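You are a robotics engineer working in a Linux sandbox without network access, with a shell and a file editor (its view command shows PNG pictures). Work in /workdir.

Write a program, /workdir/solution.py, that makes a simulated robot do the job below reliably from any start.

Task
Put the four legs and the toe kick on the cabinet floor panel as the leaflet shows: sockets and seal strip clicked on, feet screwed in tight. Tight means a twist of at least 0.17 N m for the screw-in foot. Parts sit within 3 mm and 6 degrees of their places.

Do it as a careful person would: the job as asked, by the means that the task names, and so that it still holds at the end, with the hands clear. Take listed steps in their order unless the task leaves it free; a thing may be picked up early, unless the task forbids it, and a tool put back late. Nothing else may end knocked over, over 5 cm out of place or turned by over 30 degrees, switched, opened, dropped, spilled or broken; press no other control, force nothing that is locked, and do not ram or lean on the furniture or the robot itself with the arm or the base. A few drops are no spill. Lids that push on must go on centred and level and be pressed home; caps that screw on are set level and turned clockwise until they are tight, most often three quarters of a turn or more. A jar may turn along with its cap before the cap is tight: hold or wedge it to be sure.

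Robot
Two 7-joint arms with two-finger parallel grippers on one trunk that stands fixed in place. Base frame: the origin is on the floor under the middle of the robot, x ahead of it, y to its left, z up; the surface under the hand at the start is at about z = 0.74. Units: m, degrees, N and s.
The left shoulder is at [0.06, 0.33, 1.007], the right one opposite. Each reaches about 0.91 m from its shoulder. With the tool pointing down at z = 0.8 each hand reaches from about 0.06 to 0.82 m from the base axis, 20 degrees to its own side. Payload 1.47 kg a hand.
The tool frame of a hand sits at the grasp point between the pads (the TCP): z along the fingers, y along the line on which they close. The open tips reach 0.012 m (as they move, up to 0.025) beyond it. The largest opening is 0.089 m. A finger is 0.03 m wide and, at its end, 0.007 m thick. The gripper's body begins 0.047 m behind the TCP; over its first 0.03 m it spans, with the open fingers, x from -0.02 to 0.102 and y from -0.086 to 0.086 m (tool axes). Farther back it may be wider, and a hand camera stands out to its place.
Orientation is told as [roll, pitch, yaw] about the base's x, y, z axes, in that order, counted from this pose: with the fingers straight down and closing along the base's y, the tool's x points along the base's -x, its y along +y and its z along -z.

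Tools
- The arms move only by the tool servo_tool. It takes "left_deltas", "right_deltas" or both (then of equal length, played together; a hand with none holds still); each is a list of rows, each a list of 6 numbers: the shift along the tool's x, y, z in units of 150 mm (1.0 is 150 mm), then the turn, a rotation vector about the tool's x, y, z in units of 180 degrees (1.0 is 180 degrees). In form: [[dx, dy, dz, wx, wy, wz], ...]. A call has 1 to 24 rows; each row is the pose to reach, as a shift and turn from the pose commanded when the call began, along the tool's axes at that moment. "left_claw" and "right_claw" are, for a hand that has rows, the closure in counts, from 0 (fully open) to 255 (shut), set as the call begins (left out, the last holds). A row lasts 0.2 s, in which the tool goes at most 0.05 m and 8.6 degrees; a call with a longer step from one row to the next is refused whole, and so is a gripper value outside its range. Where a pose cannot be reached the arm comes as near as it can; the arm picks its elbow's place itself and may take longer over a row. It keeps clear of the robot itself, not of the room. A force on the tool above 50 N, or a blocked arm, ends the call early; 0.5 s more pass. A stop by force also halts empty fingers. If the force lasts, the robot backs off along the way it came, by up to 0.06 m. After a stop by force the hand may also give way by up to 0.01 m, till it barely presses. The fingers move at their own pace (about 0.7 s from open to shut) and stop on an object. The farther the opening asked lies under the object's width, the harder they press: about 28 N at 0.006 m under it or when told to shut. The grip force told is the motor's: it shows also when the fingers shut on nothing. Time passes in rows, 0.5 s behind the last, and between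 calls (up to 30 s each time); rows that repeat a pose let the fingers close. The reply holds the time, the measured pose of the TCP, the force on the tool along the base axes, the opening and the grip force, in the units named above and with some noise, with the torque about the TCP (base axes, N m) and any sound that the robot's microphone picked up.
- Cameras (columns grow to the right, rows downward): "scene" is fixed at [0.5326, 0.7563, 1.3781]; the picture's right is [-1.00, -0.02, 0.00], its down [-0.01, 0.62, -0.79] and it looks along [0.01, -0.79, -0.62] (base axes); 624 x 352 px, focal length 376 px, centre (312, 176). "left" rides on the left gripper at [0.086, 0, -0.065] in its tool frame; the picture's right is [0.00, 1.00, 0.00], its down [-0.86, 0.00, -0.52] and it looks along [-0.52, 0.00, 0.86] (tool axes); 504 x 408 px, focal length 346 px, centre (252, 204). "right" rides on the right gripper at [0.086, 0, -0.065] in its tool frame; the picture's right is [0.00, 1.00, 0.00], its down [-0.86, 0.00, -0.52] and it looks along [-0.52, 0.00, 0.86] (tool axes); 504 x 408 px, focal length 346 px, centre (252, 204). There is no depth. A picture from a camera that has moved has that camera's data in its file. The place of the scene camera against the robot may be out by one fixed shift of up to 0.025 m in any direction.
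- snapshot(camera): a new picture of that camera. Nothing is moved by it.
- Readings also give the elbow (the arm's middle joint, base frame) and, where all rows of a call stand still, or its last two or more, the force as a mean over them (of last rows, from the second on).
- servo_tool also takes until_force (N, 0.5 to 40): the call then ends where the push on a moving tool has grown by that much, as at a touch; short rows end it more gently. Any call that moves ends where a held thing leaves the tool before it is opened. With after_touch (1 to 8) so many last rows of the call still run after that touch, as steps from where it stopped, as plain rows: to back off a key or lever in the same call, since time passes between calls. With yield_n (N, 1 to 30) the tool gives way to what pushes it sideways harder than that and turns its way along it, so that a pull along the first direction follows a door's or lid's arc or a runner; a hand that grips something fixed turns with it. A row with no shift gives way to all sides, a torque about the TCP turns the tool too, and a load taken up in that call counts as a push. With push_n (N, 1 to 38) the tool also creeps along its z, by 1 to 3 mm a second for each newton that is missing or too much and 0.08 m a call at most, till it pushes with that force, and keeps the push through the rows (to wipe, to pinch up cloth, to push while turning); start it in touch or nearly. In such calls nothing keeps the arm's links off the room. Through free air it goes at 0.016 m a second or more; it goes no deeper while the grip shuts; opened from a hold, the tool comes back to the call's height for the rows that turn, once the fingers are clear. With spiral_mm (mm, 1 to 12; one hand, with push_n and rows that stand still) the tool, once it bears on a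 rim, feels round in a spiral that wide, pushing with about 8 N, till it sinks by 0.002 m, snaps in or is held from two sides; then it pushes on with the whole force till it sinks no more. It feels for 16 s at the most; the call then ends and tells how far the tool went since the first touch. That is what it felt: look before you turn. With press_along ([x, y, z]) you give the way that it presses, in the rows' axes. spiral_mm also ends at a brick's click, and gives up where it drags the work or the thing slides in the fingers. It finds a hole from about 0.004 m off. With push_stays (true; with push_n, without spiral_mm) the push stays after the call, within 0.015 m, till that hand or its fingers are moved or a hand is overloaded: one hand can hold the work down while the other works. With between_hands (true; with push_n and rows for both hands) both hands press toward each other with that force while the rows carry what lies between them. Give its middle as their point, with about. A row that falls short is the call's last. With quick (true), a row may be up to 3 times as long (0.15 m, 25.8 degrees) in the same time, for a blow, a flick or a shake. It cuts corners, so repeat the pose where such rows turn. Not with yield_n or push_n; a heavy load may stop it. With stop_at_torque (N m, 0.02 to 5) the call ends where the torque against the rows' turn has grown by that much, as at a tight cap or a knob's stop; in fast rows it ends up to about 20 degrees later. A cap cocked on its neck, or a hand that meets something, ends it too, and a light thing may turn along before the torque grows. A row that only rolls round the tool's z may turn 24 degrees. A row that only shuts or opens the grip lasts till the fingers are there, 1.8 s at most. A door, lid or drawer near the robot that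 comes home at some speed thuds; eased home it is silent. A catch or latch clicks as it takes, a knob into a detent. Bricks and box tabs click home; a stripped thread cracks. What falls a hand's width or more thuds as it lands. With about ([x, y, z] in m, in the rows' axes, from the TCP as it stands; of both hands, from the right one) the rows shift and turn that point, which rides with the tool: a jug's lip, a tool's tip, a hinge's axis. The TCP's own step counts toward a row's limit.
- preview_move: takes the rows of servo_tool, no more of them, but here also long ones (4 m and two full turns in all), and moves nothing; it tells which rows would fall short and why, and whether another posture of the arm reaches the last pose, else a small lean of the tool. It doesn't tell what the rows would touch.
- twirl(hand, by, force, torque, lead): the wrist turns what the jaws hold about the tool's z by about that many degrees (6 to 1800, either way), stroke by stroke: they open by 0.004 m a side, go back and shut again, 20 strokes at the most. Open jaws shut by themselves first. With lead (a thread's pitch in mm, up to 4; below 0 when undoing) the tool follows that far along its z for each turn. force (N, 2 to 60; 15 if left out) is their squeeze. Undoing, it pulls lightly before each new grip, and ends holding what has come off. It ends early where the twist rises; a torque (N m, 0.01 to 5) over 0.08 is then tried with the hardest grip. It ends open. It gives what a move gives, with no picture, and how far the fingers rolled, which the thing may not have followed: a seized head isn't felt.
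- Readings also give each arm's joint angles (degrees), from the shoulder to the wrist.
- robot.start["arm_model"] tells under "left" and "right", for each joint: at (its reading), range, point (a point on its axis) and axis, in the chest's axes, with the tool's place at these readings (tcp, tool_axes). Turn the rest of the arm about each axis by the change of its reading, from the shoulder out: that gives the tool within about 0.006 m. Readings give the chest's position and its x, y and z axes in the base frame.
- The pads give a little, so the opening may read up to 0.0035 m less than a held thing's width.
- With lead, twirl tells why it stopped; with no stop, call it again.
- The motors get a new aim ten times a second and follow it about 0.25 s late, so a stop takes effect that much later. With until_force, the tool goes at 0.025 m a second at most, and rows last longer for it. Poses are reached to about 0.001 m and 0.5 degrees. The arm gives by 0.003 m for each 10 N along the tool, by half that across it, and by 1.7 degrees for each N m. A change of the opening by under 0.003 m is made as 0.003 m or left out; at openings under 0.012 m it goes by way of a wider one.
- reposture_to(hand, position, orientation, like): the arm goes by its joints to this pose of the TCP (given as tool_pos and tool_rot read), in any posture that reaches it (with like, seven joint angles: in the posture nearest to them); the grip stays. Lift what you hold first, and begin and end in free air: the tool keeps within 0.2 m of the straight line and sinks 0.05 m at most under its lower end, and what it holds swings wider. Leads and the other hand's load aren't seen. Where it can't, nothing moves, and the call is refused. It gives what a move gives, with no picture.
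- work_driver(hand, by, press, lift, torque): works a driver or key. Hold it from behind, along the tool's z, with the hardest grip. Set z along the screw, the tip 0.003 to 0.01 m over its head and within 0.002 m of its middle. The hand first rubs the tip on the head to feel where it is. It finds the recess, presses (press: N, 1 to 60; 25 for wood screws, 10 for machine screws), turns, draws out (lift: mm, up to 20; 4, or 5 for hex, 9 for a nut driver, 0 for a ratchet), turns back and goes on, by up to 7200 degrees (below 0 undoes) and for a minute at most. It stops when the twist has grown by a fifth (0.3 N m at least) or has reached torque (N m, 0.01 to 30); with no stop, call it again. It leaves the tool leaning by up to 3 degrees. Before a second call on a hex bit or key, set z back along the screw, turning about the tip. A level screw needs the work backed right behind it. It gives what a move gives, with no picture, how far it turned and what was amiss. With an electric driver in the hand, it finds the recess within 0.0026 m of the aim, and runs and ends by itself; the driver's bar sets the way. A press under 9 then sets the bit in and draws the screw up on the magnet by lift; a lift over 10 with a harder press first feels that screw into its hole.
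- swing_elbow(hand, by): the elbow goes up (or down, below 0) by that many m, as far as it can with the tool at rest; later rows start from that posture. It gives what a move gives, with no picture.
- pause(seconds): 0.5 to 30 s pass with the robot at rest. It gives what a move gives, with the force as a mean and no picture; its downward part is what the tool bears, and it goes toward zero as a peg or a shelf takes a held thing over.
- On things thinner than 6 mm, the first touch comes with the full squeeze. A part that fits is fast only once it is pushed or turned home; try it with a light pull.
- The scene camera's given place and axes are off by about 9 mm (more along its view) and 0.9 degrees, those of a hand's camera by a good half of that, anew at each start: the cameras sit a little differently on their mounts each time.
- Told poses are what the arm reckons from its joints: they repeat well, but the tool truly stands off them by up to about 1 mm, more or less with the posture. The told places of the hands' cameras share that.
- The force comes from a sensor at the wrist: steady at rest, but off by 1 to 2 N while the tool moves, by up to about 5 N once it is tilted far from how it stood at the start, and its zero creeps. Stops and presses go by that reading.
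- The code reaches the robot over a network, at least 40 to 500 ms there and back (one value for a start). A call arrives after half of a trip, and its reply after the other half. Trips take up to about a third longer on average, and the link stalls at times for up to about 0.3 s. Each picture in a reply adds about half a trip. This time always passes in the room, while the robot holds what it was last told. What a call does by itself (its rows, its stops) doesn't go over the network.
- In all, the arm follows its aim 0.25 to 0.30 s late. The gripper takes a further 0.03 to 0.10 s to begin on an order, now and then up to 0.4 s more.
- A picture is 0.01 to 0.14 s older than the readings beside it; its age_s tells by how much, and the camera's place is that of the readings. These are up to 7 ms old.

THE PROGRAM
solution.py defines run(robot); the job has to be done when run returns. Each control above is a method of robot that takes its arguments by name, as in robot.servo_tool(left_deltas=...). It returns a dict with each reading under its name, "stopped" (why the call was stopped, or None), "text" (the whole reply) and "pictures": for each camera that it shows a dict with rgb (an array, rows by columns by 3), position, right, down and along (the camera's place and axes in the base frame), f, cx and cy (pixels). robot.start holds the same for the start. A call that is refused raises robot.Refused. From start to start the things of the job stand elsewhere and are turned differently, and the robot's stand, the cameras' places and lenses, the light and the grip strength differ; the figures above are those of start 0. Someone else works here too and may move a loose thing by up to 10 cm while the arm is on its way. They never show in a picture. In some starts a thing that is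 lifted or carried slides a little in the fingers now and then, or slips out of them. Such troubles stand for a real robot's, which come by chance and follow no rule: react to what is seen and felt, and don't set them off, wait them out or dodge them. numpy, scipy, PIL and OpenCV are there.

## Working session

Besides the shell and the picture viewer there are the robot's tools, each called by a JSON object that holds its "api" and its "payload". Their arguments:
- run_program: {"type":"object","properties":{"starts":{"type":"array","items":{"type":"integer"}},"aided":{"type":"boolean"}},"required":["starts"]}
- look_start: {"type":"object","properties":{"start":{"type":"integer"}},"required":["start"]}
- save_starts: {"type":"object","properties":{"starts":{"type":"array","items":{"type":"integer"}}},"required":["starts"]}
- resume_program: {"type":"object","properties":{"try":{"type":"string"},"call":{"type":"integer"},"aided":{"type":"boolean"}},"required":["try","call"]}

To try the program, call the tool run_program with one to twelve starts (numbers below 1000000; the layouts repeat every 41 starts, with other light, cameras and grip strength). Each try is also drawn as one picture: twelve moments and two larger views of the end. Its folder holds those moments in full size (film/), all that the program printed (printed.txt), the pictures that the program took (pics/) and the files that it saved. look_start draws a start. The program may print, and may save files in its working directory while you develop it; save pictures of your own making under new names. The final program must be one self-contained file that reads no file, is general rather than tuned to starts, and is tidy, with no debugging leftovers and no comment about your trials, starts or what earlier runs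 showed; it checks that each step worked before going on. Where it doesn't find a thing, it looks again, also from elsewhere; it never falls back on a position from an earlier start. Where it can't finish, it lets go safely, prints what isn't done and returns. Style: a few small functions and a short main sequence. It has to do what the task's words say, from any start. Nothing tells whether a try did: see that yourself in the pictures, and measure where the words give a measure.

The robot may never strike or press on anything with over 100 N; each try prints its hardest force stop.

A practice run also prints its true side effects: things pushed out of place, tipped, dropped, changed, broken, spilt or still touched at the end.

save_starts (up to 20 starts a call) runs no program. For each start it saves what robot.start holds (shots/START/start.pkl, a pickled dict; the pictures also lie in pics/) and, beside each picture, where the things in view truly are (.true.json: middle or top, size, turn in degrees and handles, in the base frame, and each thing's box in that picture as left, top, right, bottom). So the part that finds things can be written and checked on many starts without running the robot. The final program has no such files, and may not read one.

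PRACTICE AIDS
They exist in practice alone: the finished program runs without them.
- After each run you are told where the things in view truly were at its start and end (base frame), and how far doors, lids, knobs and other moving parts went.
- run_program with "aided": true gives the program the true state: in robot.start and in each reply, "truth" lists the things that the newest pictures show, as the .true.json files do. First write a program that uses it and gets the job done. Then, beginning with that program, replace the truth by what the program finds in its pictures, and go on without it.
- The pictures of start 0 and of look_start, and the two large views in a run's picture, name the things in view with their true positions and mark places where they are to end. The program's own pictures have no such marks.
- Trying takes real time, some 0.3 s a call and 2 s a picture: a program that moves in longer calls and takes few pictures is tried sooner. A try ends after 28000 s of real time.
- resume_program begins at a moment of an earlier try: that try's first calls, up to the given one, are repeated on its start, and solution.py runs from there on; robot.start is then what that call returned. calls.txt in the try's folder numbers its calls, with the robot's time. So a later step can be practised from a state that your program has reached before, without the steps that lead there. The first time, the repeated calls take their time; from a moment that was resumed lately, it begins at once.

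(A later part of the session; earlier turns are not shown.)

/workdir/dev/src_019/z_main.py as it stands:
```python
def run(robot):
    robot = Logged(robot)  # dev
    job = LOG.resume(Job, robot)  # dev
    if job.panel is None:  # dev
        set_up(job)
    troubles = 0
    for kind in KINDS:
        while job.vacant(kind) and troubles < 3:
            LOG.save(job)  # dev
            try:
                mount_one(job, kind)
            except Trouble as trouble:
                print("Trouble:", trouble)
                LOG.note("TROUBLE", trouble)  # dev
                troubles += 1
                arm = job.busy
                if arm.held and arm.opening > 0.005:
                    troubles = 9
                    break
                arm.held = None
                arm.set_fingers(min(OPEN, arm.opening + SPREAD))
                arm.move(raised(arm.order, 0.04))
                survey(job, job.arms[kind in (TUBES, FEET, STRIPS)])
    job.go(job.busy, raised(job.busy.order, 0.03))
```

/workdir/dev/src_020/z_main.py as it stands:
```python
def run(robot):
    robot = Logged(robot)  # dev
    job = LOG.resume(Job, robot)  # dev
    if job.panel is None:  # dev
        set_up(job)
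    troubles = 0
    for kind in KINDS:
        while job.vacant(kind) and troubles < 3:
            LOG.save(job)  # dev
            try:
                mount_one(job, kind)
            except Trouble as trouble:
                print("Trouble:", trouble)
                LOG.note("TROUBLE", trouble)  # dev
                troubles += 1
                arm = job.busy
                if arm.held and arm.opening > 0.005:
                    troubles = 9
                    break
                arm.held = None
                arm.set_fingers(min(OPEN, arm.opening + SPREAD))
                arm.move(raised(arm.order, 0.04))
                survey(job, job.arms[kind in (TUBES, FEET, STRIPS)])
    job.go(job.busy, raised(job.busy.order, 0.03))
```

```bash
cd /workdir; ls; ls src dev runs; wc -l src/*.py; cat dev/build.sh
```

```text
__pycache__
dev
pics
runs
shots
solution.py
src
start0
dev:
ba.py
build.sh
c0.pkl
c6.pkl
drop_main.py
exp_common.py
exp_main.py
ins.py
lg.sh
lib0.py
lib1.py
m.png
m0.png
m6.png
mont.py
o1.txt
o2.txt
proxy.py
reach.py
resume.sh
rv.py
sd.py
short_main.py
src_019
src_020
survey_main.py
sv.py
t1.py
t10.py
t11.py
t12.py
t13.py
t14.py
t15.py
t16.py
t17.py
t18.py
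t19.py
t2.py
t20.py
t21.py
t22.py
t3.py
t4.py
t5.py
t6.py
t7.py
t8.py
t9.py
tile.py
truth.py
u.py
v.py

runs:
002_start1
004_start0
005_start0
006_start0
007_start0
008_start0
009_start0
010_start14
011_start1
011_start13
011_start16
011_start20
011_start22
011_start27
011_start29
011_start3
011_start6
011_start9
012_start0
012_start1
012_start20
013_start0
014_start0
014_start1
014_start20
015_start0
015_start1
015_start20
015_start3
015_start6
015_start9
016_start20
017_start0
018_start20
019_start1
019_start10
019_start12
019_start13
019_start15
019_start16
019_start2
019_start22
019_start4
019_start5
019_start7
019_start8
020_start0
020_start1
020_start14
020_start16
020_start2
020_start20
020_start3
020_start4
020_start6
020_start9
021_start14
021_start5

src:
a_geom.py
b_models.py
c_vision.py
d_arm.py
e_panel.py
f_find.py
f_stray.py
g_plan.py
h_job.py
i_steps.py
j_hand.py
k_screw.py
z_main.py
  170 src/a_geom.py
  112 src/b_models.py
  122 src/c_vision.py
  186 src/d_arm.py
   70 src/e_panel.py
   86 src/f_find.py
   78 src/f_stray.py
   83 src/g_plan.py
  213 src/h_job.py
  167 src/i_steps.py
   86 src/j_hand.py
   64 src/k_screw.py
   74 src/z_main.py
 1511 total
#!/bin/bash
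# build.sh [main file]: development build with logging; build.sh final: the tidy program
cd /workdir
if [ "$1" = final ]; then cat src/[a-z]_*.py | grep -v '  # dev$' > solution.py
else cat src/[a-y]_*.py dev/proxy.py ${1:-src/z_main.py} > solution.py; fi
python3 -m py_compile solution.py && wc -l solution.py
```

```bash
cd /workdir; cat src/a_geom.py src/b_models.py src/c_vision.py src/d_arm.py
```

```text
"""Assemble the cabinet base: sockets, tubes, clips, feet, toe kick and seal strip.

Each hand calibrates its camera on the holes of the floor panel.  Parts are
found by their outlines and measured by fitting edge models to the pictures,
before the grasp, in the fingers and once more when they are in place.
"""
import contextlib
import itertools
from dataclasses import dataclass

import cv2
import numpy as np
from scipy import ndimage
from scipy.optimize import least_squares
from scipy.spatial.transform import Rotation

inv = np.linalg.inv


class Trouble(Exception):
    """A step did not work; the message says what was seen or felt."""


# ---------------------------------------------------------------- poses

def pose(x=0.0, y=0.0, z=0.0, yaw=0.0, pitch=0.0, roll=0.0):
    result = np.eye(4)
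    result[:3, :3] = Rotation.from_euler("xyz", [roll, pitch, yaw], degrees=True).as_matrix()
    result[:3, 3] = x, y, z
    return result


def twist(shift, turn):
    """The pose made of a shift and a rotation vector."""
    result = pose(*shift)
    result[:3, :3] = Rotation.from_rotvec(turn).as_matrix()
    return result


def apply(frame, points):
    return np.asarray(points, float) @ frame[:3, :3].T + frame[:3, 3]


def turn_of(frame):
    return Rotation.from_matrix(frame[:3, :3]).as_rotvec()


def yaw_of(frame):
    return np.degrees(np.arctan2(frame[1, 0], frame[0, 0]))


def tilt_of(frame):
    return np.degrees(np.arccos(np.clip(frame[2, 2], -1.0, 1.0)))


def distance(a, b):
    return np.linalg.norm(a[:3, 3] - b[:3, 3])


def angle_between(a, b):
    return np.degrees(np.linalg.norm(turn_of(inv(a) @ b)))


def wrap(angle, period=360.0):
    return (angle + period / 2) % period - period / 2


def unit(vectors):
    return vectors / np.maximum(np.linalg.norm(vectors, axis=-1, keepdims=True), 1e-12)


DOWN = pose(pitch=180.0)


# ---------------------------------------------------------------- shapes

def circle(radius, x=0.0, y=0.0):
    angles = np.linspace(0.0, 2 * np.pi, np.size(radius) if np.ndim(radius) else 36, endpoint=False)
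    return np.c_[x + radius * np.cos(angles), y + radius * np.sin(angles)]


def rectangle(width, depth, x=0.0, y=0.0, radius=0.0):
    corners = np.array([[1, 1], [-1, 1], [-1, -1], [1, -1]]) * [width / 2 - radius, depth / 2 - radius]
    angles = np.radians(np.linspace(0, 90, 5 if radius else 1) + 90 * np.arange(4)[:, None])
    arcs = radius * np.stack([np.cos(angles), np.sin(angles)], -1)
    return (corners[:, None] + arcs).reshape(-1, 2) + [x, y]


def trace(corners, spacing=0.002):
    """Evenly spaced points along a line through the corners, and its direction there."""
    legs = np.diff(corners, axis=0)
    run = np.r_[0.0, np.cumsum(np.linalg.norm(legs, axis=1))]
    count = max(1, round(run[-1] / spacing))
    at = (np.arange(count) + 0.5) * run[-1] / count
    leg = np.searchsorted(run, at) - 1
    directions = unit(legs[leg])
    return np.c_[corners[leg] + directions * (at - run[leg])[:, None], directions]


def rim(outline, z=0.0):
    return trace(np.c_[np.vstack([outline, outline[:1]]), np.full(len(outline) + 1, z)])


class Prism:
    """A convex outline drawn out between two heights; it may taper toward the bottom."""

    def __init__(self, outline, bottom, top=0.0, sharp=True, taper=1.0):
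        self.upper = np.c_[outline, np.full(len(outline), top)]
        self.lower = np.c_[outline * taper, np.full(len(outline), bottom)]
        sides = unit(np.cross(self.lower - self.upper, np.roll(self.upper, -1, axis=0) - self.upper))
        self.normals = np.vstack([sides, [0, 0, 1], [0, 0, -1]])
        self.offsets = np.r_[(sides * self.upper).sum(1), top, -bottom]
        self.corners = np.vstack([self.upper, self.lower])
        self.rims = np.vstack([rim(outline, top), rim(outline * taper, bottom)])
        self.sharp = sharp

    def edges(self, eye):
        facing = (self.normals @ eye > self.offsets)[:-2]
        flanks = np.stack([self.lower, self.upper], 1)[facing != np.roll(facing, 1)]
        return np.vstack([self.rims, *map(trace, flanks)])

    def hides(self, points, eye):
        room = self.offsets - 0.0003 - points @ self.normals.T
        rate = (eye - points) @ self.normals.T
        at = room / np.where(np.abs(rate) < 1e-12, 1e-12, rate)
        enter = np.where(rate <= -1e-12, at, 0.0).max(1)
        leave = np.where(rate > -1e-12, at, 1.0).min(1)
        return np.maximum(enter, 0.0) < leave

    def gaps(self, points):
        return (points @ self.normals.T - self.offsets).max(1)


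class Shape:
    """Convex solids, and further edges such as the rims of hollows."""

    def __init__(self, prisms, rims=()):
        self.prisms, self.rims = prisms, np.vstack([np.zeros((0, 6)), *rims])
        self.corners = np.vstack([prism.corners for prism in prisms])

    def edges(self, eye):
        return np.vstack([prism.edges(eye) for prism in self.prisms if prism.sharp] + [self.rims])

    def gaps(self, points):
        return np.min([prism.gaps(points) for prism in self.prisms], axis=0)


class Thing:
    """A shape at a pose."""

    def __init__(self, shape, frame):
        self.shape, self.pose = shape, frame

    def edges(self, eye):
        edges = self.shape.edges(apply(inv(self.pose), eye))
        return np.c_[apply(self.pose, edges[:, :3]), edges[:, 3:] @ self.pose[:3, :3].T]

    def hides(self, points, eye):
        back = inv(self.pose)
        points, eye = apply(back, points), apply(back, eye)
        return np.any([prism.hides(points, eye) for prism in self.shape.prisms], axis=0)

    def gap(self, points):
        return self.shape.gaps(apply(inv(self.pose), points)).min()

    def heights(self):
        z = apply(self.pose, self.shape.corners)[:, 2]
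        return z.min(), z.max()


# ---------------------------------------------------------------- the parts
# Every part has its origin in the middle of its top face.  The panel's front is toward its -y.

TABLE = 0.740
LEGS = [(x, y) for y in (-0.055, 0.100) for x in (-0.105, 0.105)]
HOLES = np.array([(x + peg, y, 0.0) for x, y in LEGS for peg in (-0.016, 0.016)])
PANEL = Shape([Prism(rectangle(0.305, 0.300), -0.018)], [rim(circle(0.0046, x, y)) for x, y, _ in HOLES])

SOCKET = Shape([Prism(circle(0.022), -0.020), Prism(rectangle(0.056, 0.056, radius=0.009), -0.024, -0.020)]
               + [Prism(circle(0.0045, x), -0.035, -0.024, sharp=False) for x in (-0.016, 0.016)],
               [rim(rectangle(0.0242, 0.0242))] + [rim(circle(0.004, x), -0.035) for x in (-0.016, 0.016)])
TUBE = Shape([Prism(circle(0.017), -0.055), Prism(rectangle(0.023, 0.023), -0.074, -0.055)], [rim(circle(0.0115))])
OUTER, INNER = circle(np.full(12, 0.0222)), circle(np.full(12, 0.018))
RING = [Prism(np.array([OUTER[k - 1], OUTER[k], INNER[k], INNER[k - 1]]), -0.016, sharp=False) for k in range(12)]
CLIP = Shape(RING + [Prism(rectangle(0.006, 0.010, y=-0.026), -0.016), Prism(rectangle(0.018, 0.003, y=-0.0325), -0.016)],
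             [rim(circle(radius), z) for radius in (0.0175, 0.022) for z in (0.0, -0.016)])
LOBES = circle(0.0243 + 0.0007 * np.cos(np.arange(96) * np.pi / 4))
FOOT = Shape([Prism(circle(0.0238), -0.0145, sharp=False), Prism(circle(0.0236), -0.023, -0.0145, taper=0.6),
              Prism(circle(0.0098), -0.045, -0.023)], [rim(LOBES), rim(LOBES, -0.0145)])
KICK = Shape([Prism(rectangle(0.300, 0.012), -0.096)]
             + [Prism(rectangle(0.026, 0.008, x, 0.010), -0.080, -0.053) for x in (-0.105, 0.105)])
STRIP = Shape([Prism(rectangle(0.300, 0.0176), -0.013)], [rim(rectangle(0.300, 0.013), -0.013)])
BOARD = Thing(Shape([Prism(rectangle(4.0, 4.0), -0.5, sharp=False)]), pose(z=TABLE + 0.020))


@dataclass(eq=False)
class Kind:
    """A kind of part, and how it is handled.  Lengths in m, angles in degrees, forces in N."""
    name: str
    shape: Shape
    places: list            # where its tops belong, in the panel's frame
    stored: float           # the height of its top over the table while it is on its board
    symmetry: int           # it fits the same after this turn
    width: float            # between the fingers
    depth: float            # of the fingertips under its top
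    holds: list             # the yaws of the hand on it
    entry: float            # it meets its mate this far above its place
    inside: float           # and is past the chamfer this far above it
    play: float             # it is turned this much each way where it catches
    push: tuple             # the least and the most that it is pushed home with
    probe: float = 8.0      # the push with which it feels for the way in
    leeway: float = 0.003   # it is put right where it sits farther aside than this
    clicks: bool = False
    long: bool = False
    likes: tuple = ()       # motions after which its outline looks much the same
    handles: tuple = ()     # where a second hand holds it, closing along y
    handle_width: float = 0.0


def on_legs(z, count=4):
    return [pose(x, y, z) for x, y in LEGS[:count]]


def spun(yaws, z=0.0):
    return [pose(z=z, yaw=yaw) for yaw in yaws]


ALL_ROUND = range(0, 360, 15)
SHIFTS = [pose(x) for x in np.arange(-0.096, 0.1, 0.008)]
SOCKETS = Kind("socket", SOCKET, on_legs(0.024), stored=0.044, symmetry=180, width=0.044, depth=0.017, holds=ALL_ROUND,
               entry=0.011, inside=0.0075, play=2.0, push=(38, 38), clicks=True,
               handles=spun((0, 90), -0.024), handle_width=0.056)
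TUBES = Kind("tube", TUBE, on_legs(0.079), stored=0.079, symmetry=90, width=0.034, depth=0.032, holds=ALL_ROUND,
             entry=0.019, inside=0.012, play=6.0, push=(10, 38), likes=spun(range(15, 90, 15)),
             handles=spun(range(0, 180, 15), -0.050), handle_width=0.034)
CLIPS = Kind("clip", CLIP, on_legs(0.040, 2), stored=0.036, symmetry=360, width=0.044, depth=0.014,
             holds=[yaw for yaw in ALL_ROUND if abs(wrap(yaw, 180)) >= 45],
             entry=0.055, inside=0.050, play=2.0, push=(1.5, 20))
FEET = Kind("foot", FOOT, on_legs(0.117), stored=0.051, symmetry=30, width=0.049, depth=0.024, holds=ALL_ROUND,
            entry=0.008, inside=0.003, play=4.0, push=(1.5, 10), likes=spun((10, 20)),
            handles=spun(range(0, 180, 15), -0.037), handle_width=0.0196)
KICKS = Kind("toe kick", KICK, [pose(0.0, -0.0977, 0.096)], stored=0.104, symmetry=360, width=0.012, depth=0.036,
             holds=(0, 180), entry=0.024, inside=0.017, play=0.7, push=(5, 15), probe=2.5, leeway=0.0015,
             long=True, likes=SHIFTS)
STRIPS = Kind("seal strip", STRIP, [pose(0.0, -0.0977, 0.100)], stored=0.041, symmetry=180, width=0.018, depth=0.017,
              holds=(0, 180), entry=0.009, inside=0.004, play=0.7, push=(38, 38), leeway=0.0018,
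              clicks=True, long=True, likes=SHIFTS,
              handles=[pose(x, 0.0, -0.0065, roll=roll) for x in (-0.055, 0.055) for roll in (0, 90)], handle_width=0.016)
KINDS = SOCKETS, TUBES, CLIPS, FEET, KICKS, STRIPS


class Part(Thing):
    """A part of some kind; it is astray where it is neither on its board nor mounted."""

    def __init__(self, kind, frame, astray=False):
        super().__init__(kind.shape, frame)
        self.kind, self.astray = kind, astray

    def moved(self, motion):
        return Part(self.kind, motion @ self.pose, self.astray)


def near(things, frame):
    return [thing for thing in things if thing.gap(frame[None, :3, 3]) < 0.13 and thing.pose is not frame]


def fingertip(opening):
    """How far the fingertips reach beyond the TCP; the fingers swing on 55 mm links."""
    return np.sqrt(0.055 ** 2 - (opening / 2 - 0.009) ** 2) - 0.030


def fingers(tool, opening):
    """The two fingers as things that get in the camera's way."""
    tip = fingertip(opening)
    pad = np.array([[0.009, tip], [-0.009, tip], [-0.016, tip - 0.025], [-0.016, -0.06],
                    [0.016, -0.06], [0.016, tip - 0.025]])
    shape = Shape([Prism(pad, opening / 2 - 0.0005, opening / 2 + 0.008),
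                   Prism(pad - [0.0, 0.012], opening / 2, opening / 2 + 0.013),
                   Prism(pad - [0.0, 0.030], opening / 2, opening / 2 + 0.035)])
    return [Thing(shape, tool @ pose(yaw=yaw, roll=90.0)) for yaw in (0.0, 180.0)]


# ---------------------------------------------------------------- measuring in pictures

def camera_pose(picture):
    frame = pose(*picture["position"])
    axes = np.column_stack([picture["right"], picture["down"], picture["along"]])
    frame[:3, :3] = Rotation.from_matrix(axes).as_matrix()
    return frame


class View:
    """A picture with the pose of its camera, and the things in the hand that block the view."""

    def __init__(self, picture, mount, blockers=(), white=None):
        self.rgb = picture["rgb"].astype(np.float32)
        self.smooth = cv2.GaussianBlur(self.rgb, (0, 0), 0.7)
        self.told = camera_pose(picture)
        self.pose = self.told @ mount
        self.focal = picture["f"]
        self.centre = np.array([picture["cx"], picture["cy"]]) - 0.5
        self.blockers, self.white = list(blockers), white

    @property
    def eye(self):
        return self.pose[:3, 3]

    def project(self, points):
        local = apply(inv(self.pose), points)
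        return self.centre + self.focal * local[..., :2] / np.maximum(local[..., 2:], 1e-3)

    def on_level(self, pixels, z):
        rays = np.c_[(pixels - self.centre) / self.focal, np.ones(len(pixels))] @ self.pose[:3, :3].T
        return self.eye + rays * (z - self.eye[2]) / rays[:, 2:]

    def shows(self, points, others=(), border=4):
        """Which points lie in the picture with nothing in front of them."""
        pixels = self.project(points)
        seen = ((pixels > border) & (pixels < np.array(self.rgb.shape[1::-1]) - 1 - border)).all(1)
        for thing in (*self.blockers, *others):
            if seen.any():
                seen[seen] = ~thing.hides(points[seen], self.eye)
        return seen


def sample(image, pixels):
    pixels = pixels.astype(np.float32)
    rows = pixels.reshape(len(pixels), -1, 2)
    values = cv2.remap(image, rows[..., 0], rows[..., 1], cv2.INTER_LINEAR, borderMode=cv2.BORDER_REPLICATE)
    return values.reshape(pixels.shape[:-1] + image.shape[2:])


def seek_edges(view, pixels, along, reach):
    """Look across each expected edge: how far off the real one lies (px), and how clear it is (0 to 1)."""
    across = along @ [[0, 1], [-1, 0]]
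    steps = np.arange(-reach - 3.0, reach + 3.1, 0.5)
    patch = sample(view.smooth, pixels[:, None, None] + steps[:, None, None] * across[:, None, None]
                   + np.linspace(-4, 4, 5)[:, None] * along[:, None, None])
    profile = patch.mean(2)
    slope = np.linalg.norm(profile[:, 2:] - profile[:, :-2], axis=2)[:, 4:-4]
    grain = ndimage.uniform_filter1d(np.linalg.norm(patch.std(2), axis=2), 3, axis=1)
    calm_side = np.minimum(grain[:, :-10], grain[:, 10:])
    clarity = slope / (2.0 + calm_side + 0.01 * profile[:, 5:-5].sum(2))
    peaks = (slope[:, 1:-1] >= slope[:, :-2]) & (slope[:, 1:-1] > slope[:, 2:])
    merit = peaks * np.minimum(clarity[:, 1:-1], 4.0) / (1 + (steps[6:-6] / reach) ** 2)
    best, rows = merit.argmax(1) + 1, np.arange(len(pixels))
    before, peak, after = (slope[rows, best + k] for k in (-1, 0, 1))
    offset = steps[best + 5] + np.clip(0.25 * (after - before) / (2 * peak - before - after + 1e-6), -0.25, 0.25)
    return offset, np.clip(clarity[rows, best] - 0.5, 0.0, 1.0) * peaks[rows, best - 1]


def edge_errors(view, edges, pivot, reach):
    """Edge offsets, their clarity, and how they change with a shift and a turn about the pivot."""
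    points = edges[:, :3]
    pixels = view.project(points)
    along = unit(view.project(points + 1e-4 * edges[:, 3:]) - pixels)
    offset, clarity = seek_edges(view, pixels, along, reach)
    across = along @ [[0, 1], [-1, 0]]
    by_shift = np.stack([((view.project(points + 1e-5 * axis) - pixels) * across).sum(1) / 1e-5
                         for axis in np.eye(3)], 1)
    return offset, clarity, np.c_[by_shift, np.cross(points - pivot, by_shift)]


def fit(things, views, slack, others=(), axes=np.eye(3), reaches=(8, 5, 3, 2, 2)):
    """Move the things together till their edges lie on those in the pictures.

    slack is how far they may be off along the axes (m) and about them (degrees).
    Returns the first thing's new pose and the share of the visible edges that was found.
    """
    pivot = things[0].pose[:3, 3]
    both = np.kron(np.eye(2), axes)
    prior = both @ np.diag(np.maximum(np.r_[slack[:3], np.radians(slack[3:])], 1e-6) ** -2.0) @ both.T
    seen = []
    for view in views:
        edges = np.vstack([thing.edges(view.eye) for thing in things])
        edges = edges[view.shows(edges[:, :3], (*things, *others))]
        if len(edges):
            seen.append((view, edges))
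    if sum(len(edges) for _, edges in seen) < 20:
        return things[0].pose, 0.0
    change, motion = np.zeros(6), np.eye(4)
    for reach in reaches:
        found = [edge_errors(view, np.c_[apply(motion, edges[:, :3]), edges[:, 3:] @ motion[:3, :3].T],
                             pivot + change[:3], reach) for view, edges in seen]
        offset, clarity, rates = (np.concatenate(column) for column in zip(*found))
        step = np.zeros(6)
        for spread in reach * np.array([1.0, 0.6, 0.4, 0.3, 0.3]):
            weighted = rates.T * 0.25 * clarity / (1 + ((offset - rates @ step) / spread) ** 2) ** 2
            step = np.linalg.solve(weighted @ rates + prior, weighted @ offset - prior @ change)
        change += step
        motion = twist(pivot + change[:3], change[3:]) @ pose(*-pivot)
    support = np.mean(clarity * (np.abs(offset - rates @ step) < 1.0))
    return motion @ things[0].pose, support


def best_fit(kind, frames, views, slack, others=(), axes=np.eye(3), likes=True):
    """The best of the fits that start at these poses; poses that only look like them have to be clearly better."""
    fits = []
    for frame, (index, like) in itertools.product(frames, enumerate([np.eye(4), *kind.likes * likes])):
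        frame, support = fit([Part(kind, frame @ like)], views, slack, others, axes)
        fits.append((support - 0.03 * bool(index), frame, support))
    return max(fits, key=lambda result: result[0])[1:]


# ---------------------------------------------------------------- the arms

CAMERA = pose(0.087, 0.0, -0.065, yaw=90.0, roll=-31.0)
OPEN = 0.0888
STRETCH = 0.638


def hand_pose(position, yaw, lean=0.0):
    """The tool pointing down, or leaning so that its fingers point to the camera's side."""
    return pose(*position, yaw, lean) @ DOWN


def raised(frame, height):
    return pose(z=height) @ frame


def lifted(tool, height):
    """The pose that is higher up in the plane between the fingers."""
    return tool @ pose(*height * unit(tool[2, :3] * [1, 0, 1]))


def drawn_back(tool):
    """The pose behind this one from which the camera sees what the fingers work on."""
    return tool @ pose(z=-0.10)


class Arm:
    """One arm with its gripper and camera."""

    def __init__(self, robot, side):
        self.robot, self.side = robot, side
        self.shoulder = np.add(robot.start["chest position"], robot.start["arm_model"][side]["point"][0])
        self.mount, self.white = np.eye(4), None
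        self.held, self.gripped, self.origin = None, 0.0, None
        self.clicked = False
        self.idle_force = np.zeros(3)
        self.read(robot.start)
        self.order = self.tool

    def read(self, reply):
        self.tool = pose(*reply[self.side + "_tool_pos"], *reply[self.side + "_tool_rot"][::-1]) @ DOWN
        self.force = reply[self.side + "_contact_force"] - self.idle_force
        self.torque = np.array(reply[self.side + "_ft_torque"])
        self.opening = reply[self.side + "_grip_width"]
        self.clicked |= any(sound in str(reply.get("heard")) for sound in ("snap", "click"))

    def call(self, control, **arguments):
        """Use one of the robot's controls; returns why it was stopped, if it was."""
        try:
            reply = getattr(self.robot, control)(**arguments)
        except self.robot.Refused as refusal:
            raise Trouble(f"{control} was refused: {refusal}") from None
        self.read(reply)
        if self.held and (self.opening < self.gripped - 0.007 or "left the tool" in str(reply["stopped"])):
            part, self.held, self.order = self.held, None, self.tool
            raise Trouble(f"the {part.kind.name} slipped out of the fingers")
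        return reply["stopped"]

    def stretch(self, tool):
        """The distance from the shoulder to the wrist that this pose needs."""
        offset = tool[:3, 3] - 0.247 * tool[:3, 2] - self.shoulder
        along = offset @ tool[:3, 2]
        return np.hypot(along, np.sqrt(max(offset @ offset - along ** 2, 0.0)) - 0.076)

    def within_reach(self, tool):
        while self.stretch(tool) > STRETCH:
            tool = pose(*0.002 * unit(self.shoulder - tool[:3, 3])[:2]) @ tool
        return tool

    def easy_yaw(self, position):
        """The yaw at which the last joint stands in the middle of its range."""
        x, y = position[:2] - self.shoulder[:2]
        return np.degrees(np.arctan2(y, x)) + 180.0

    def wind(self, tool):
        return wrap(yaw_of(tool @ DOWN) - self.easy_yaw(tool[:3, 3]))

    def line(self, start, end, step=0.045):
        """Poses from start to end; the wrist turns the way round that its range allows."""
        if distance(start, end) < 0.12 and angle_between(start, end) < 7.5:
            change, count = inv(start) @ end, int(distance(start, end) / step) + 1
            return [start @ twist(change[:3, 3] * k / count, turn_of(change) * k / count) for k in range(1, count + 1)]
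        a, b = (np.r_[tool[:3, 3], self.easy_yaw(tool[:3, 3]) + self.wind(tool),
                      Rotation.from_matrix((tool @ DOWN)[:3, :3]).as_euler("xyz", degrees=True)[1::-1]]
                for tool in (start, end))
        count = int(max(distance(start, end) / step, np.linalg.norm((b - a)[3:]) / 7.5)) + 1
        return [pose(*(a + (b - a) * k / count)) @ DOWN for k in range(1, count + 1)]

    def play(self, poses, opening=None, **options):
        """Run through the poses, in as many calls as that takes; returns why it was stopped, if it was."""
        if opening is not None:
            options[self.side + "_claw"] = int(np.clip(round((OPEN - opening) / 0.000349), 0, 255))
        for first in range(0, len(poses), 24):
            rows = poses[first:first + 24]
            steps = [inv(self.order) @ tool for tool in rows]
            options[self.side + "_deltas"] = [np.r_[s[:3, 3] / 0.15, turn_of(s) / np.pi].tolist() for s in steps]
            stopped = self.call("servo_tool", **options)
            self.follow(rows, stopped)
            if stopped:
                return stopped
        return None

    def follow(self, rows, stopped):
        """Keep track of the commanded pose; a share of the arm's miss is made up for in the next move."""
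        if stopped and "line" in stopped:
            self.order = min(rows, key=lambda tool: distance(tool, self.tool))
            self.order = raised(self.order, self.tool[2, 3] - self.order[2, 3])
        elif stopped:
            self.order = self.tool
        elif np.linalg.norm(self.force) > 2.5:
            self.order = rows[-1]
        else:
            miss = inv(rows[-1]) @ self.tool
            share = 0.4 if np.linalg.norm(miss[:3, 3]) < 0.003 else 1.0
            self.order = rows[-1] @ twist(share * miss[:3, 3], share * turn_of(miss))

    def move(self, tool, step=0.045, **options):
        return self.play(self.line(self.order, tool, step), **options)

    def set_fingers(self, opening):
        self.play([self.order], opening)

    def bear(self, force, over):
        """Bring the downward push nearer to this force; keep over that pose, but give way to side force and twist."""
        lack = np.clip(force - self.force[2], -8.0, 8.0) / 1700
        sag = 0.33 * lack * unit((self.shoulder - self.tool[:3, 3])[:2]) * (self.force[2] > 2.0)
        aside = sag + self.force[:2] / 2500 + 0.3 * (over - self.tool)[:2, 3]
        goal = pose(*self.order[:3, 3] + [*aside, -lack], 1.2 * self.torque[2]) @ pose(*-self.order[:3, 3]) @ self.order
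        path = self.line(self.order, goal, 0.002)
        self.play(path + path[-1:])

    def relax(self):
        self.move(self.tool, step=0.005)

    def turn(self, pivot, angle, step, sink=0.0, **options):
        """Turn about the upright line through the pivot."""
        axis, count = pose(*pivot), int(np.ceil(abs(angle) / step))
        return self.play([axis @ pose(z=-sink * k / count, yaw=angle * k / count) @ inv(axis) @ self.order
                          for k in range(1, count + 1)], **options)

    def travel(self, goal, height, opening=None):
        """Go to the goal through free air, crossing over at this height or above."""
        corners = [self.order] + [raised(tool, max(0.0, height - tool[2, 3])) for tool in (self.order, goal)] + [goal]
        path = [self.within_reach(tool) for start, end in zip(corners, corners[1:])
                for tool in self.line(start, end, 0.04)]
        stopped = self.play(path, opening)
        if stopped:
            raise Trouble(f"the {self.side} arm was stopped: {stopped}")

    def park(self):
        place = self.shoulder + [0.24, 0.45 * self.shoulder[1], 0.03]
        return hand_pose(place, 180.0)

    def swing_to(self, tool):
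        """Go to this pose by the joints, with the elbow up and the wrist unwound."""
        frame = tool @ DOWN
        self.call("reposture_to", hand=self.side, position=frame[:3, 3].tolist(),
                  orientation=Rotation.from_matrix(frame[:3, :3]).as_euler("xyz", degrees=True).tolist(),
                  like=[0.0, -30.0, 0.0, 130.0, 0.0, 70.0, 0.0])
        self.order = self.tool

    def load(self):
        """The held part where it is now."""
        return self.held.moved(self.tool)

    def snap(self):
        """Come to rest in free air and take a picture."""
        self.call("pause", seconds=0.5)
        self.idle_force += self.force
        self.force = np.zeros(3)
        picture = self.robot.snapshot(camera=self.side)["pictures"][self.side]
        return View(picture, self.mount, fingers(self.tool, self.opening), self.white)

    def aim(self, target, reach, wind, lean):
        """The pose from which the camera looks at the target."""
        return hand_pose(target, self.easy_yaw(target) + wind, lean) @ pose(*-apply(CAMERA, [0, 0, reach]))

    def sight(self, part, tool):
        """The pose to measure a part from: behind the grip, or across a long part with both its ends in view."""
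        if not part.kind.long:
            return drawn_back(tool)
        middle = part.pose[:3, 3]
        wind = wrap(yaw_of(part.pose) + 90.0 - self.easy_yaw(middle), 180.0)
        return self.aim(middle, 0.27, wind, 15.0)
```

```bash
cd /workdir; cat src/e_panel.py src/f_find.py src/f_stray.py src/g_plan.py
```

```text
# ---------------------------------------------------------------- the panel and the cameras' mounts

def dark_spots(view):
    """The middles of small round dark spots on a bright ground."""
    grey = view.rgb.mean(2)
    ground = cv2.morphologyEx(grey, cv2.MORPH_CLOSE, cv2.getStructuringElement(cv2.MORPH_ELLIPSE, (31, 31)))
    shade = grey / np.maximum(ground, 1.0)
    _, labels, boxes, _ = cv2.connectedComponentsWithStats((shade < 0.6).astype(np.uint8))
    spots = []
    for label, (x, y, width, height, area) in enumerate(boxes):
        inside = min(x, y, grey.shape[1] - x - width, grey.shape[0] - y - height) > 4
        if inside and 0.55 * width * height < area and 10 < area < 600:
            window = np.s_[y - 4:y + height + 4, x - 4:x + width + 4]
            spot = ndimage.binary_dilation(labels[window] == label, iterations=2)
            around = ndimage.binary_dilation(spot, iterations=2) & ~spot
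            if shade[window][around].min() > 0.68 and grey[window][around].mean() > 60:
                weight = spot * np.clip(0.75 - grey[window] / np.median(grey[window][around]), 0.0, 0.35)
                spots.append(np.add(ndimage.center_of_mass(weight)[::-1], [x - 4, y - 4]))
    return np.reshape(spots, (-1, 2))


def match_holes(view, spots, panel, slack):
    """Pair holes with spots, for the shift of the panel within the slack that pairs the most."""
    offsets = view.on_level(spots, panel[2, 3]) - apply(panel, HOLES)[:, None]
    shifts = [np.zeros(3), *offsets[np.linalg.norm(offsets, axis=2) < slack]]
    holes, matches = max((np.nonzero(np.linalg.norm(offsets - shift, axis=2) < 0.009) for shift in shifts),
                         key=lambda pairs: len(pairs[0]))
    return holes, spots[matches]


def find_panel(view):
    """The panel's rough pose from its pattern of holes; its outline tells the front from the back."""
    spots = dark_spots(view)
    points = view.on_level(spots, TABLE + 0.018)
    best, best_merit = None, 0.0
        if abs(np.linalg.norm(b - a) - 0.210) > 0.010:
            continue
        for hole in HOLES[[0, 1, 4, 5]]:
            guess = pose(*a, np.degrees(np.arctan2(*(b - a)[1::-1]))) @ pose(*-hole)
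            count = len(match_holes(view, spots, guess, 0.0)[0])
            if count >= 6 and (best is None or distance(best, guess) > 0.02):
                guess, support = fit([Thing(PANEL, guess)], [view], (0.005, 0.005, 0.005, 0, 0, 2))
                if support > best_merit:
                    best, best_merit = guess, support
    return best


def calibrate(arm, panel, views):
    """Find how the camera sits on the hand from the holes seen from several sides; returns the panel's pose."""
    sights = [(view, *match_holes(view, dark_spots(view), panel, 0.04)) for view in views]

    def errors(values):
        misses = []
        for view, holes, spots in sights:
            view.pose = view.told @ twist(values[:3], values[3:6])
            misses.append(view.project(apply(pose(*values[6:]), HOLES[holes])) - spots)
        return np.r_[np.concatenate(misses).ravel(), values[:3] / 0.03, values[3:6] / 0.05]

    result = least_squares(errors, np.r_[np.zeros(6), panel[:3, 3], yaw_of(panel)], x_scale="jac", loss="cauchy")
    LOG.note("calibrate", arm.side, [len(s[1]) for s in sights], result.x, np.sqrt(np.mean(result.fun ** 2)))  # dev
    if len(result.fun) < 50 or np.percentile(np.abs(result.fun), 90) > 0.8:
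        return None
    panel = pose(*result.x[6:])
    face = apply(panel, np.c_[np.vstack([circle(0.06), circle(0.12)]), np.zeros(72)])
    colours = np.vstack([sample(view.smooth, view.project(face))[view.shows(face)] for view in views])
    arm.mount, arm.white = twist(result.x[:3], result.x[3:6]), np.percentile(colours, 70, axis=0)
    return panel


# ---------------------------------------------------------------- finding parts

CELL = 0.002


class Map:
    """The views of a stretch of the table, laid on level planes to match outlines in."""

    def __init__(self, views, middle, span):
        self.views, self.fields = views, {}
        steps = np.arange(-span, span, CELL)
        self.grid = np.stack(np.meshgrid(middle[0] + steps, middle[1] + steps, [0.0]), -1)[:, :, 0]
        self.tones = []
        for view in views:
            red, green, blue = cv2.GaussianBlur(view.rgb, (0, 0), 1.2).transpose(2, 0, 1) + 10.0
            self.tones.append(np.dstack([0.25 * np.log(green), (red - blue) / (red + blue)]))

    def field(self, z):
        """The direction of the edges on this level, as complex numbers of twice its angle."""
        if z not in self.fields:
            total, count = 0.0, 0
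            for view, tones in zip(self.views, self.tones):
                pixels = view.project(self.grid + [0.0, 0.0, z])
                by_y, by_x = np.gradient(sample(tones, pixels), axis=(0, 1))
                slopes = (by_y - 1j * by_x) ** 2
                inside = ((pixels > 0) & (pixels < tones.shape[1::-1])).all(2)
                total = total + inside * slopes.sum(2) / (np.abs(slopes).sum(2) + 0.025 ** 2)
                count = count + inside
            self.fields[z] = ndimage.gaussian_filter(total / np.maximum(count, 2), 0.7)
        return self.fields[z]

    def score(self, thing):
        """How well the thing's outline from above fits with its origin over each cell."""
        eye = thing.pose[:3, 3] + [0.0, 0.0, 0.3]
        edges = thing.edges(eye)
        edges = edges[~thing.hides(edges[:, :3], eye) & (np.abs(edges[:, 5]) < 0.7)]
        cells = np.round(edges[:, 1::-1] / CELL).astype(int)
        size, levels = np.abs(cells).max(), np.round(edges[:, 2] / 0.004) * 0.004
        total = 0.0
        for z in np.unique(levels):
            kernel = np.zeros((2 * size + 1, 2 * size + 1), complex)
            np.add.at(kernel, tuple(cells[levels == z].T + size), (edges[levels == z, 3:5] @ [1, 1j]) ** 2)
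            total = total + sum(cv2.filter2D(part(self.field(z)), -1, part(kernel), borderType=cv2.BORDER_CONSTANT)
                                for part in (np.real, np.imag))
        return total / len(edges)

    def matches(self, shape, frames, count):
        """The best places for the shape in any of these attitudes."""
        scores = np.array([self.score(Thing(shape, frame)) for frame in frames])
        best = scores.max(0)
        peaks = np.argwhere(best == ndimage.maximum_filter(best, 15))
        peaks = peaks[np.argsort(-best[tuple(peaks.T)])[:count]]
        return [(best[y, x], pose(*self.grid[y, x]) @ frames[scores[:, y, x].argmax()]) for y, x in peaks]


def find_standing(kind, area, known):
    """The parts of this kind that stand upright in the mapped area and are none of the known things."""
    yaws = {SOCKETS: np.arange(-135, -45, 15), TUBES: [0], FEET: [0, 10, 20]}.get(kind, np.arange(0, 360, 1.5 if kind.long else 10))
    found = []
    for score, frame in area.matches(kind.shape, spun(yaws, TABLE + kind.stored), len(kind.places) + 2):
        frame, support = fit([Part(kind, frame)], area.views, (0.003, 0.003, 0.002, 0, 0, 5), [BOARD])
        LOG.note("candidate", kind.name, desc(frame), round(score, 2), round(support, 2))  # dev
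        clear = 2 * score + support > (1.65 if kind.long else 1.3)
        if clear and all(distance(frame, other.pose) > 0.03 for other in known + found):
            found.append(Part(kind, turn_brackets(frame, area.views) if kind is KICKS else frame))
    return found


def turn_brackets(kick, views):
    """The toe kick's pose, turned so that its brackets are on the side where the pictures are dark."""
    def brightness(frame):
        brackets = apply(frame, [(x, 0.012, -0.058) for x in (-0.11, -0.1, 0.1, 0.11)])
        return sum(sample(view.smooth, view.project(brackets)).sum() for view in views)

    return min(kick, kick @ pose(yaw=180.0), key=brightness)


def turn_with_row(tubes):
    """The square ends of the tubes are hidden in their board; they lie along the row that the tubes form."""
    ways = np.array([np.degrees(np.arctan2(*(a.pose - b.pose)[1::-1, 3])) for a, b in itertools.combinations(tubes, 2)])
    if len(ways):
        yaw = min(ways, key=lambda way: np.abs(wrap(ways - way, 90)).sum())
        for tube in tubes:
            tube.pose = pose(*tube.pose[:3, 3], yaw)


# ---------------------------------------------------------------- finding a part that lies anyhow

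def silhouette(things, project, size):
    mask = np.zeros(size, np.float32)
    for thing in things:
        for prism in thing.shape.prisms:
            pixels = np.clip(project(apply(thing.pose, prism.corners)), -2000, 2000)
            cv2.fillConvexPoly(mask, cv2.convexHull((8 * pixels).round().astype(np.int32)), 1.0, shift=3)
    return mask


def widened(mask, pixels):
    return cv2.dilate(mask, cv2.getStructuringElement(cv2.MORPH_ELLIPSE, (2 * pixels + 1,) * 2))


def plastic(view, known):
    """For each pixel: whether it has the dark, neutral colour of the small parts, and whether nothing known is there."""
    red, green, blue = (cv2.GaussianBlur(view.rgb, (0, 0), 1.2) / view.white).transpose(2, 0, 1)
    warmth = (red - blue) / (red + blue + 0.15)
    colour = np.clip(0.5 + (0.07 - 0.1 * green - warmth) / 0.03, 0.0, 1.0) * (green < 0.8)
    covered = silhouette((*view.blockers, *known), view.project, green.shape)
    covered[[0, -1]] = covered[:, [0, -1]] = 1.0
    return np.dstack([colour, 1 - widened(covered, 2)]).astype(np.float32)


def plastic_map(views, masks, grid):
    """Where on a level grid all views show plastic."""
    colour, clear = np.moveaxis([sample(mask, view.project(grid)) for view, mask in zip(views, masks)], -1, 0)
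    return (1 - (clear * (1 - colour)).max(0)) * np.minimum((clear * colour).sum(0) / 2, 1.0)


def overlap(part, views, masks):
    """How well the part's silhouettes agree with the plastic seen in and round them (0 to 1)."""
    both = either = 0.0
    for view, mask in zip(views, masks):
        colour, clear = mask.transpose(2, 0, 1)
        inside = silhouette([part], view.project, colour.shape)
        both += (clear * inside * colour).sum()
        either += (clear * np.maximum(inside, widened(inside, 10) * colour)).sum()
    return both / (either + 200.0)


def attitudes(kind):
    """The ways in which a dark part may lie."""
    if kind is STRIPS:
        return [pose(yaw=yaw, roll=roll) for yaw in range(0, 180, 3) for roll in (0, 90, 180)]
    spins = {SOCKETS: range(0, 180, 30), TUBES: (0, 45), FEET: (0,), CLIPS: range(0, 360, 30)}.get(kind, ())
    return [pose(yaw=yaw, roll=tilt) @ pose(yaw=spin) for tilt in np.arange(0, 91 if kind is CLIPS else 181, 22.5)
            for yaw in range(0, 360, 20 if 0 < tilt < 180 else 360) for spin in spins]


def stray_matches(kind, views, masks, grid):
    """For each attitude and height, the place where the part's plan view covers the plastic best."""
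    maps = [(plastic_map(views, masks, grid + [0.0, 0.0, z]), z) for z in TABLE + np.arange(0.008, 0.06, 0.01)]
    for frame in attitudes(kind):
        thing = Thing(kind.shape, frame)
        corners = apply(frame, kind.shape.corners)
        middle = (corners.min(0) + corners.max(0)) / 2
        half = int(np.abs(corners - middle).max() / CELL) + 6
        inside = silhouette([thing], lambda points: (points - middle)[:, :2] / CELL + half, (2 * half + 1,) * 2)
        ring = widened(inside, 4) - inside
        for level, z in maps:
            if -0.006 < z - TABLE - (middle[2] - corners[:, 2].min()) < 0.026:
                scores = cv2.filter2D(level, -1, inside / inside.sum() - ring / ring.sum(), borderType=cv2.BORDER_CONSTANT)
                yield scores.max(), pose(*grid.reshape(-1, 3)[scores.argmax()] + [0.0, 0.0, z] - middle) @ frame


def find_strays(kind, area, known, hints):
    """The poses that a part of this kind may have in the area, in any attitude or at the hints, with their merits."""
    masks = [plastic(view, known) for view in area.views]
    matches = sorted(stray_matches(kind, area.views, masks, area.grid), key=lambda match: -match[0])
    for frame in hints + [frame for _, frame in matches[:50]]:
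        frame, support = fit([Part(kind, frame)], area.views, (0.004, 0.004, 0.005, 10, 10, 10), near(known, frame))
        part = Part(kind, frame, astray=True)
        if part.heights()[0] > TABLE - 0.005:
            yield support + (support if kind is KICKS else overlap(part, area.views, masks)), part


# ---------------------------------------------------------------- choosing the hand and the grip

LEANS = (0, 7, 14, 21, 28)
SPREAD = 0.018


@dataclass
class Way:
    """How a part gets to its place: the arm that puts it there, its hold, and where it takes the part from."""
    cost: float
    arm: Arm = None
    hold: np.ndarray = None
    place: np.ndarray = None
    source: object = None


def grip(kind, yaw, lean):
    """The tool's pose in the frame of the part that it holds."""
    height = 0.009 * np.sin(np.radians(lean)) - kind.depth / 2
    return hand_pose([0.0, 0.0, height], yaw, lean) @ pose(z=kind.depth / 2 - fingertip(kind.width))


def hand_points(opening):
    """Points on the fingertips, the fingers, the gripper's body and the camera, in the tool's frame."""
    tip, side = fingertip(opening), opening / 2
    rings = [(0.010, side, tip), (0.010, side + 0.008, tip), (0.016, side + 0.013, tip - 0.025),
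             (0.016, side + 0.030, -0.025)] + [(0.020, y, -0.047) for y in np.linspace(0.01, side + 0.042, 5)]
    points = [(a * x, b * y, z) for x, y, z in rings for a in (-1, 0, 1) for b in (-1, 1)]
    return np.array(points + [(x, y, -0.047) for x in (0.04, 0.06, 0.08, 0.102) for y in (-0.02, 0.0, 0.02)])


def strain(arm, tool, width, obstacles):
    """How awkward this pose is for the arm and the open hand; infinite where it will not do."""
    stretch, wind, slant = arm.stretch(raised(tool, 0.025)), abs(arm.wind(tool)), abs(tool[2, 1])
    if stretch > STRETCH - 0.004 or wind > 150 or slant > 0.4 or tilt_of(tool @ DOWN) > 42:
        return np.inf
    points = apply(tool, hand_points(width + SPREAD))
    gap = min([points[12:, 2].min() - TABLE - 0.020] + [thing.gap(points) for thing in obstacles])
    if gap < 0.003:
        return np.inf
    excess = np.maximum([(stretch - 0.59) / 0.03, (wind - 100) / 40, (0.015 - gap) / 0.008, slant / 0.15], 0.0)
    return excess @ excess


def taking(job, arm, part, hold, width):
    """The cost of taking a loose part with this hold; what has been tried before costs more."""
    tool = part.pose @ hold
    tries = sum(distance(tool, tried) < 0.008 and angle_between(tool, tried) < 25 for tried in job.tried)
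    return 3.0 * tries + strain(arm, tool, width, near(job.things(), part.pose))


def turned_places(kind, place):
    return [place @ turn for turn in spun(range(0, 360, kind.symmetry))]


def putting(job, arm, kind, place, hold):
    """The cost of putting a part in its place with this hold, and the best of the turns that it fits in."""
    around = near(job.things(), job.panel @ place)
    inward = unit(job.panel[:3, 3] - (job.panel @ place)[:3, 3])
    tools = [(job.panel @ turned @ hold, turned) for turned in turned_places(kind, place)]
    return min(((strain(arm, tool, kind.width, around) + 0.5 * (1 + tool[:3, 0] @ inward), turned)
                for tool, turned in tools), key=lambda option: option[0])


def best_way(job, kind, place, sources):
    """The cheapest way to this place; sources(arm, hold) gives where the part can come from, with the costs."""
    best = Way(np.inf)
    for lean, arm, yaw in itertools.product(LEANS, job.arms, kind.holds):
        hold, base = grip(kind, yaw, lean), lean / 7.0 + 0.3 * (arm is not job.busy)
        if base < best.cost:
            cost, turned = putting(job, arm, kind, place, hold)
            for more, source in sources(arm, hold) if base + cost < best.cost else ():
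                if base + cost + more < best.cost:
                    best = Way(base + cost + more, arm, hold, turned, source)
    return best


def possible_ways(job, kind, sources):
    """A way for each vacant place that has one, the hardest first."""
    ways = [best_way(job, kind, place, sources) for place in job.vacant(kind)]
    return sorted((way for way in ways if way.cost < np.inf), key=lambda way: -way.cost)
```

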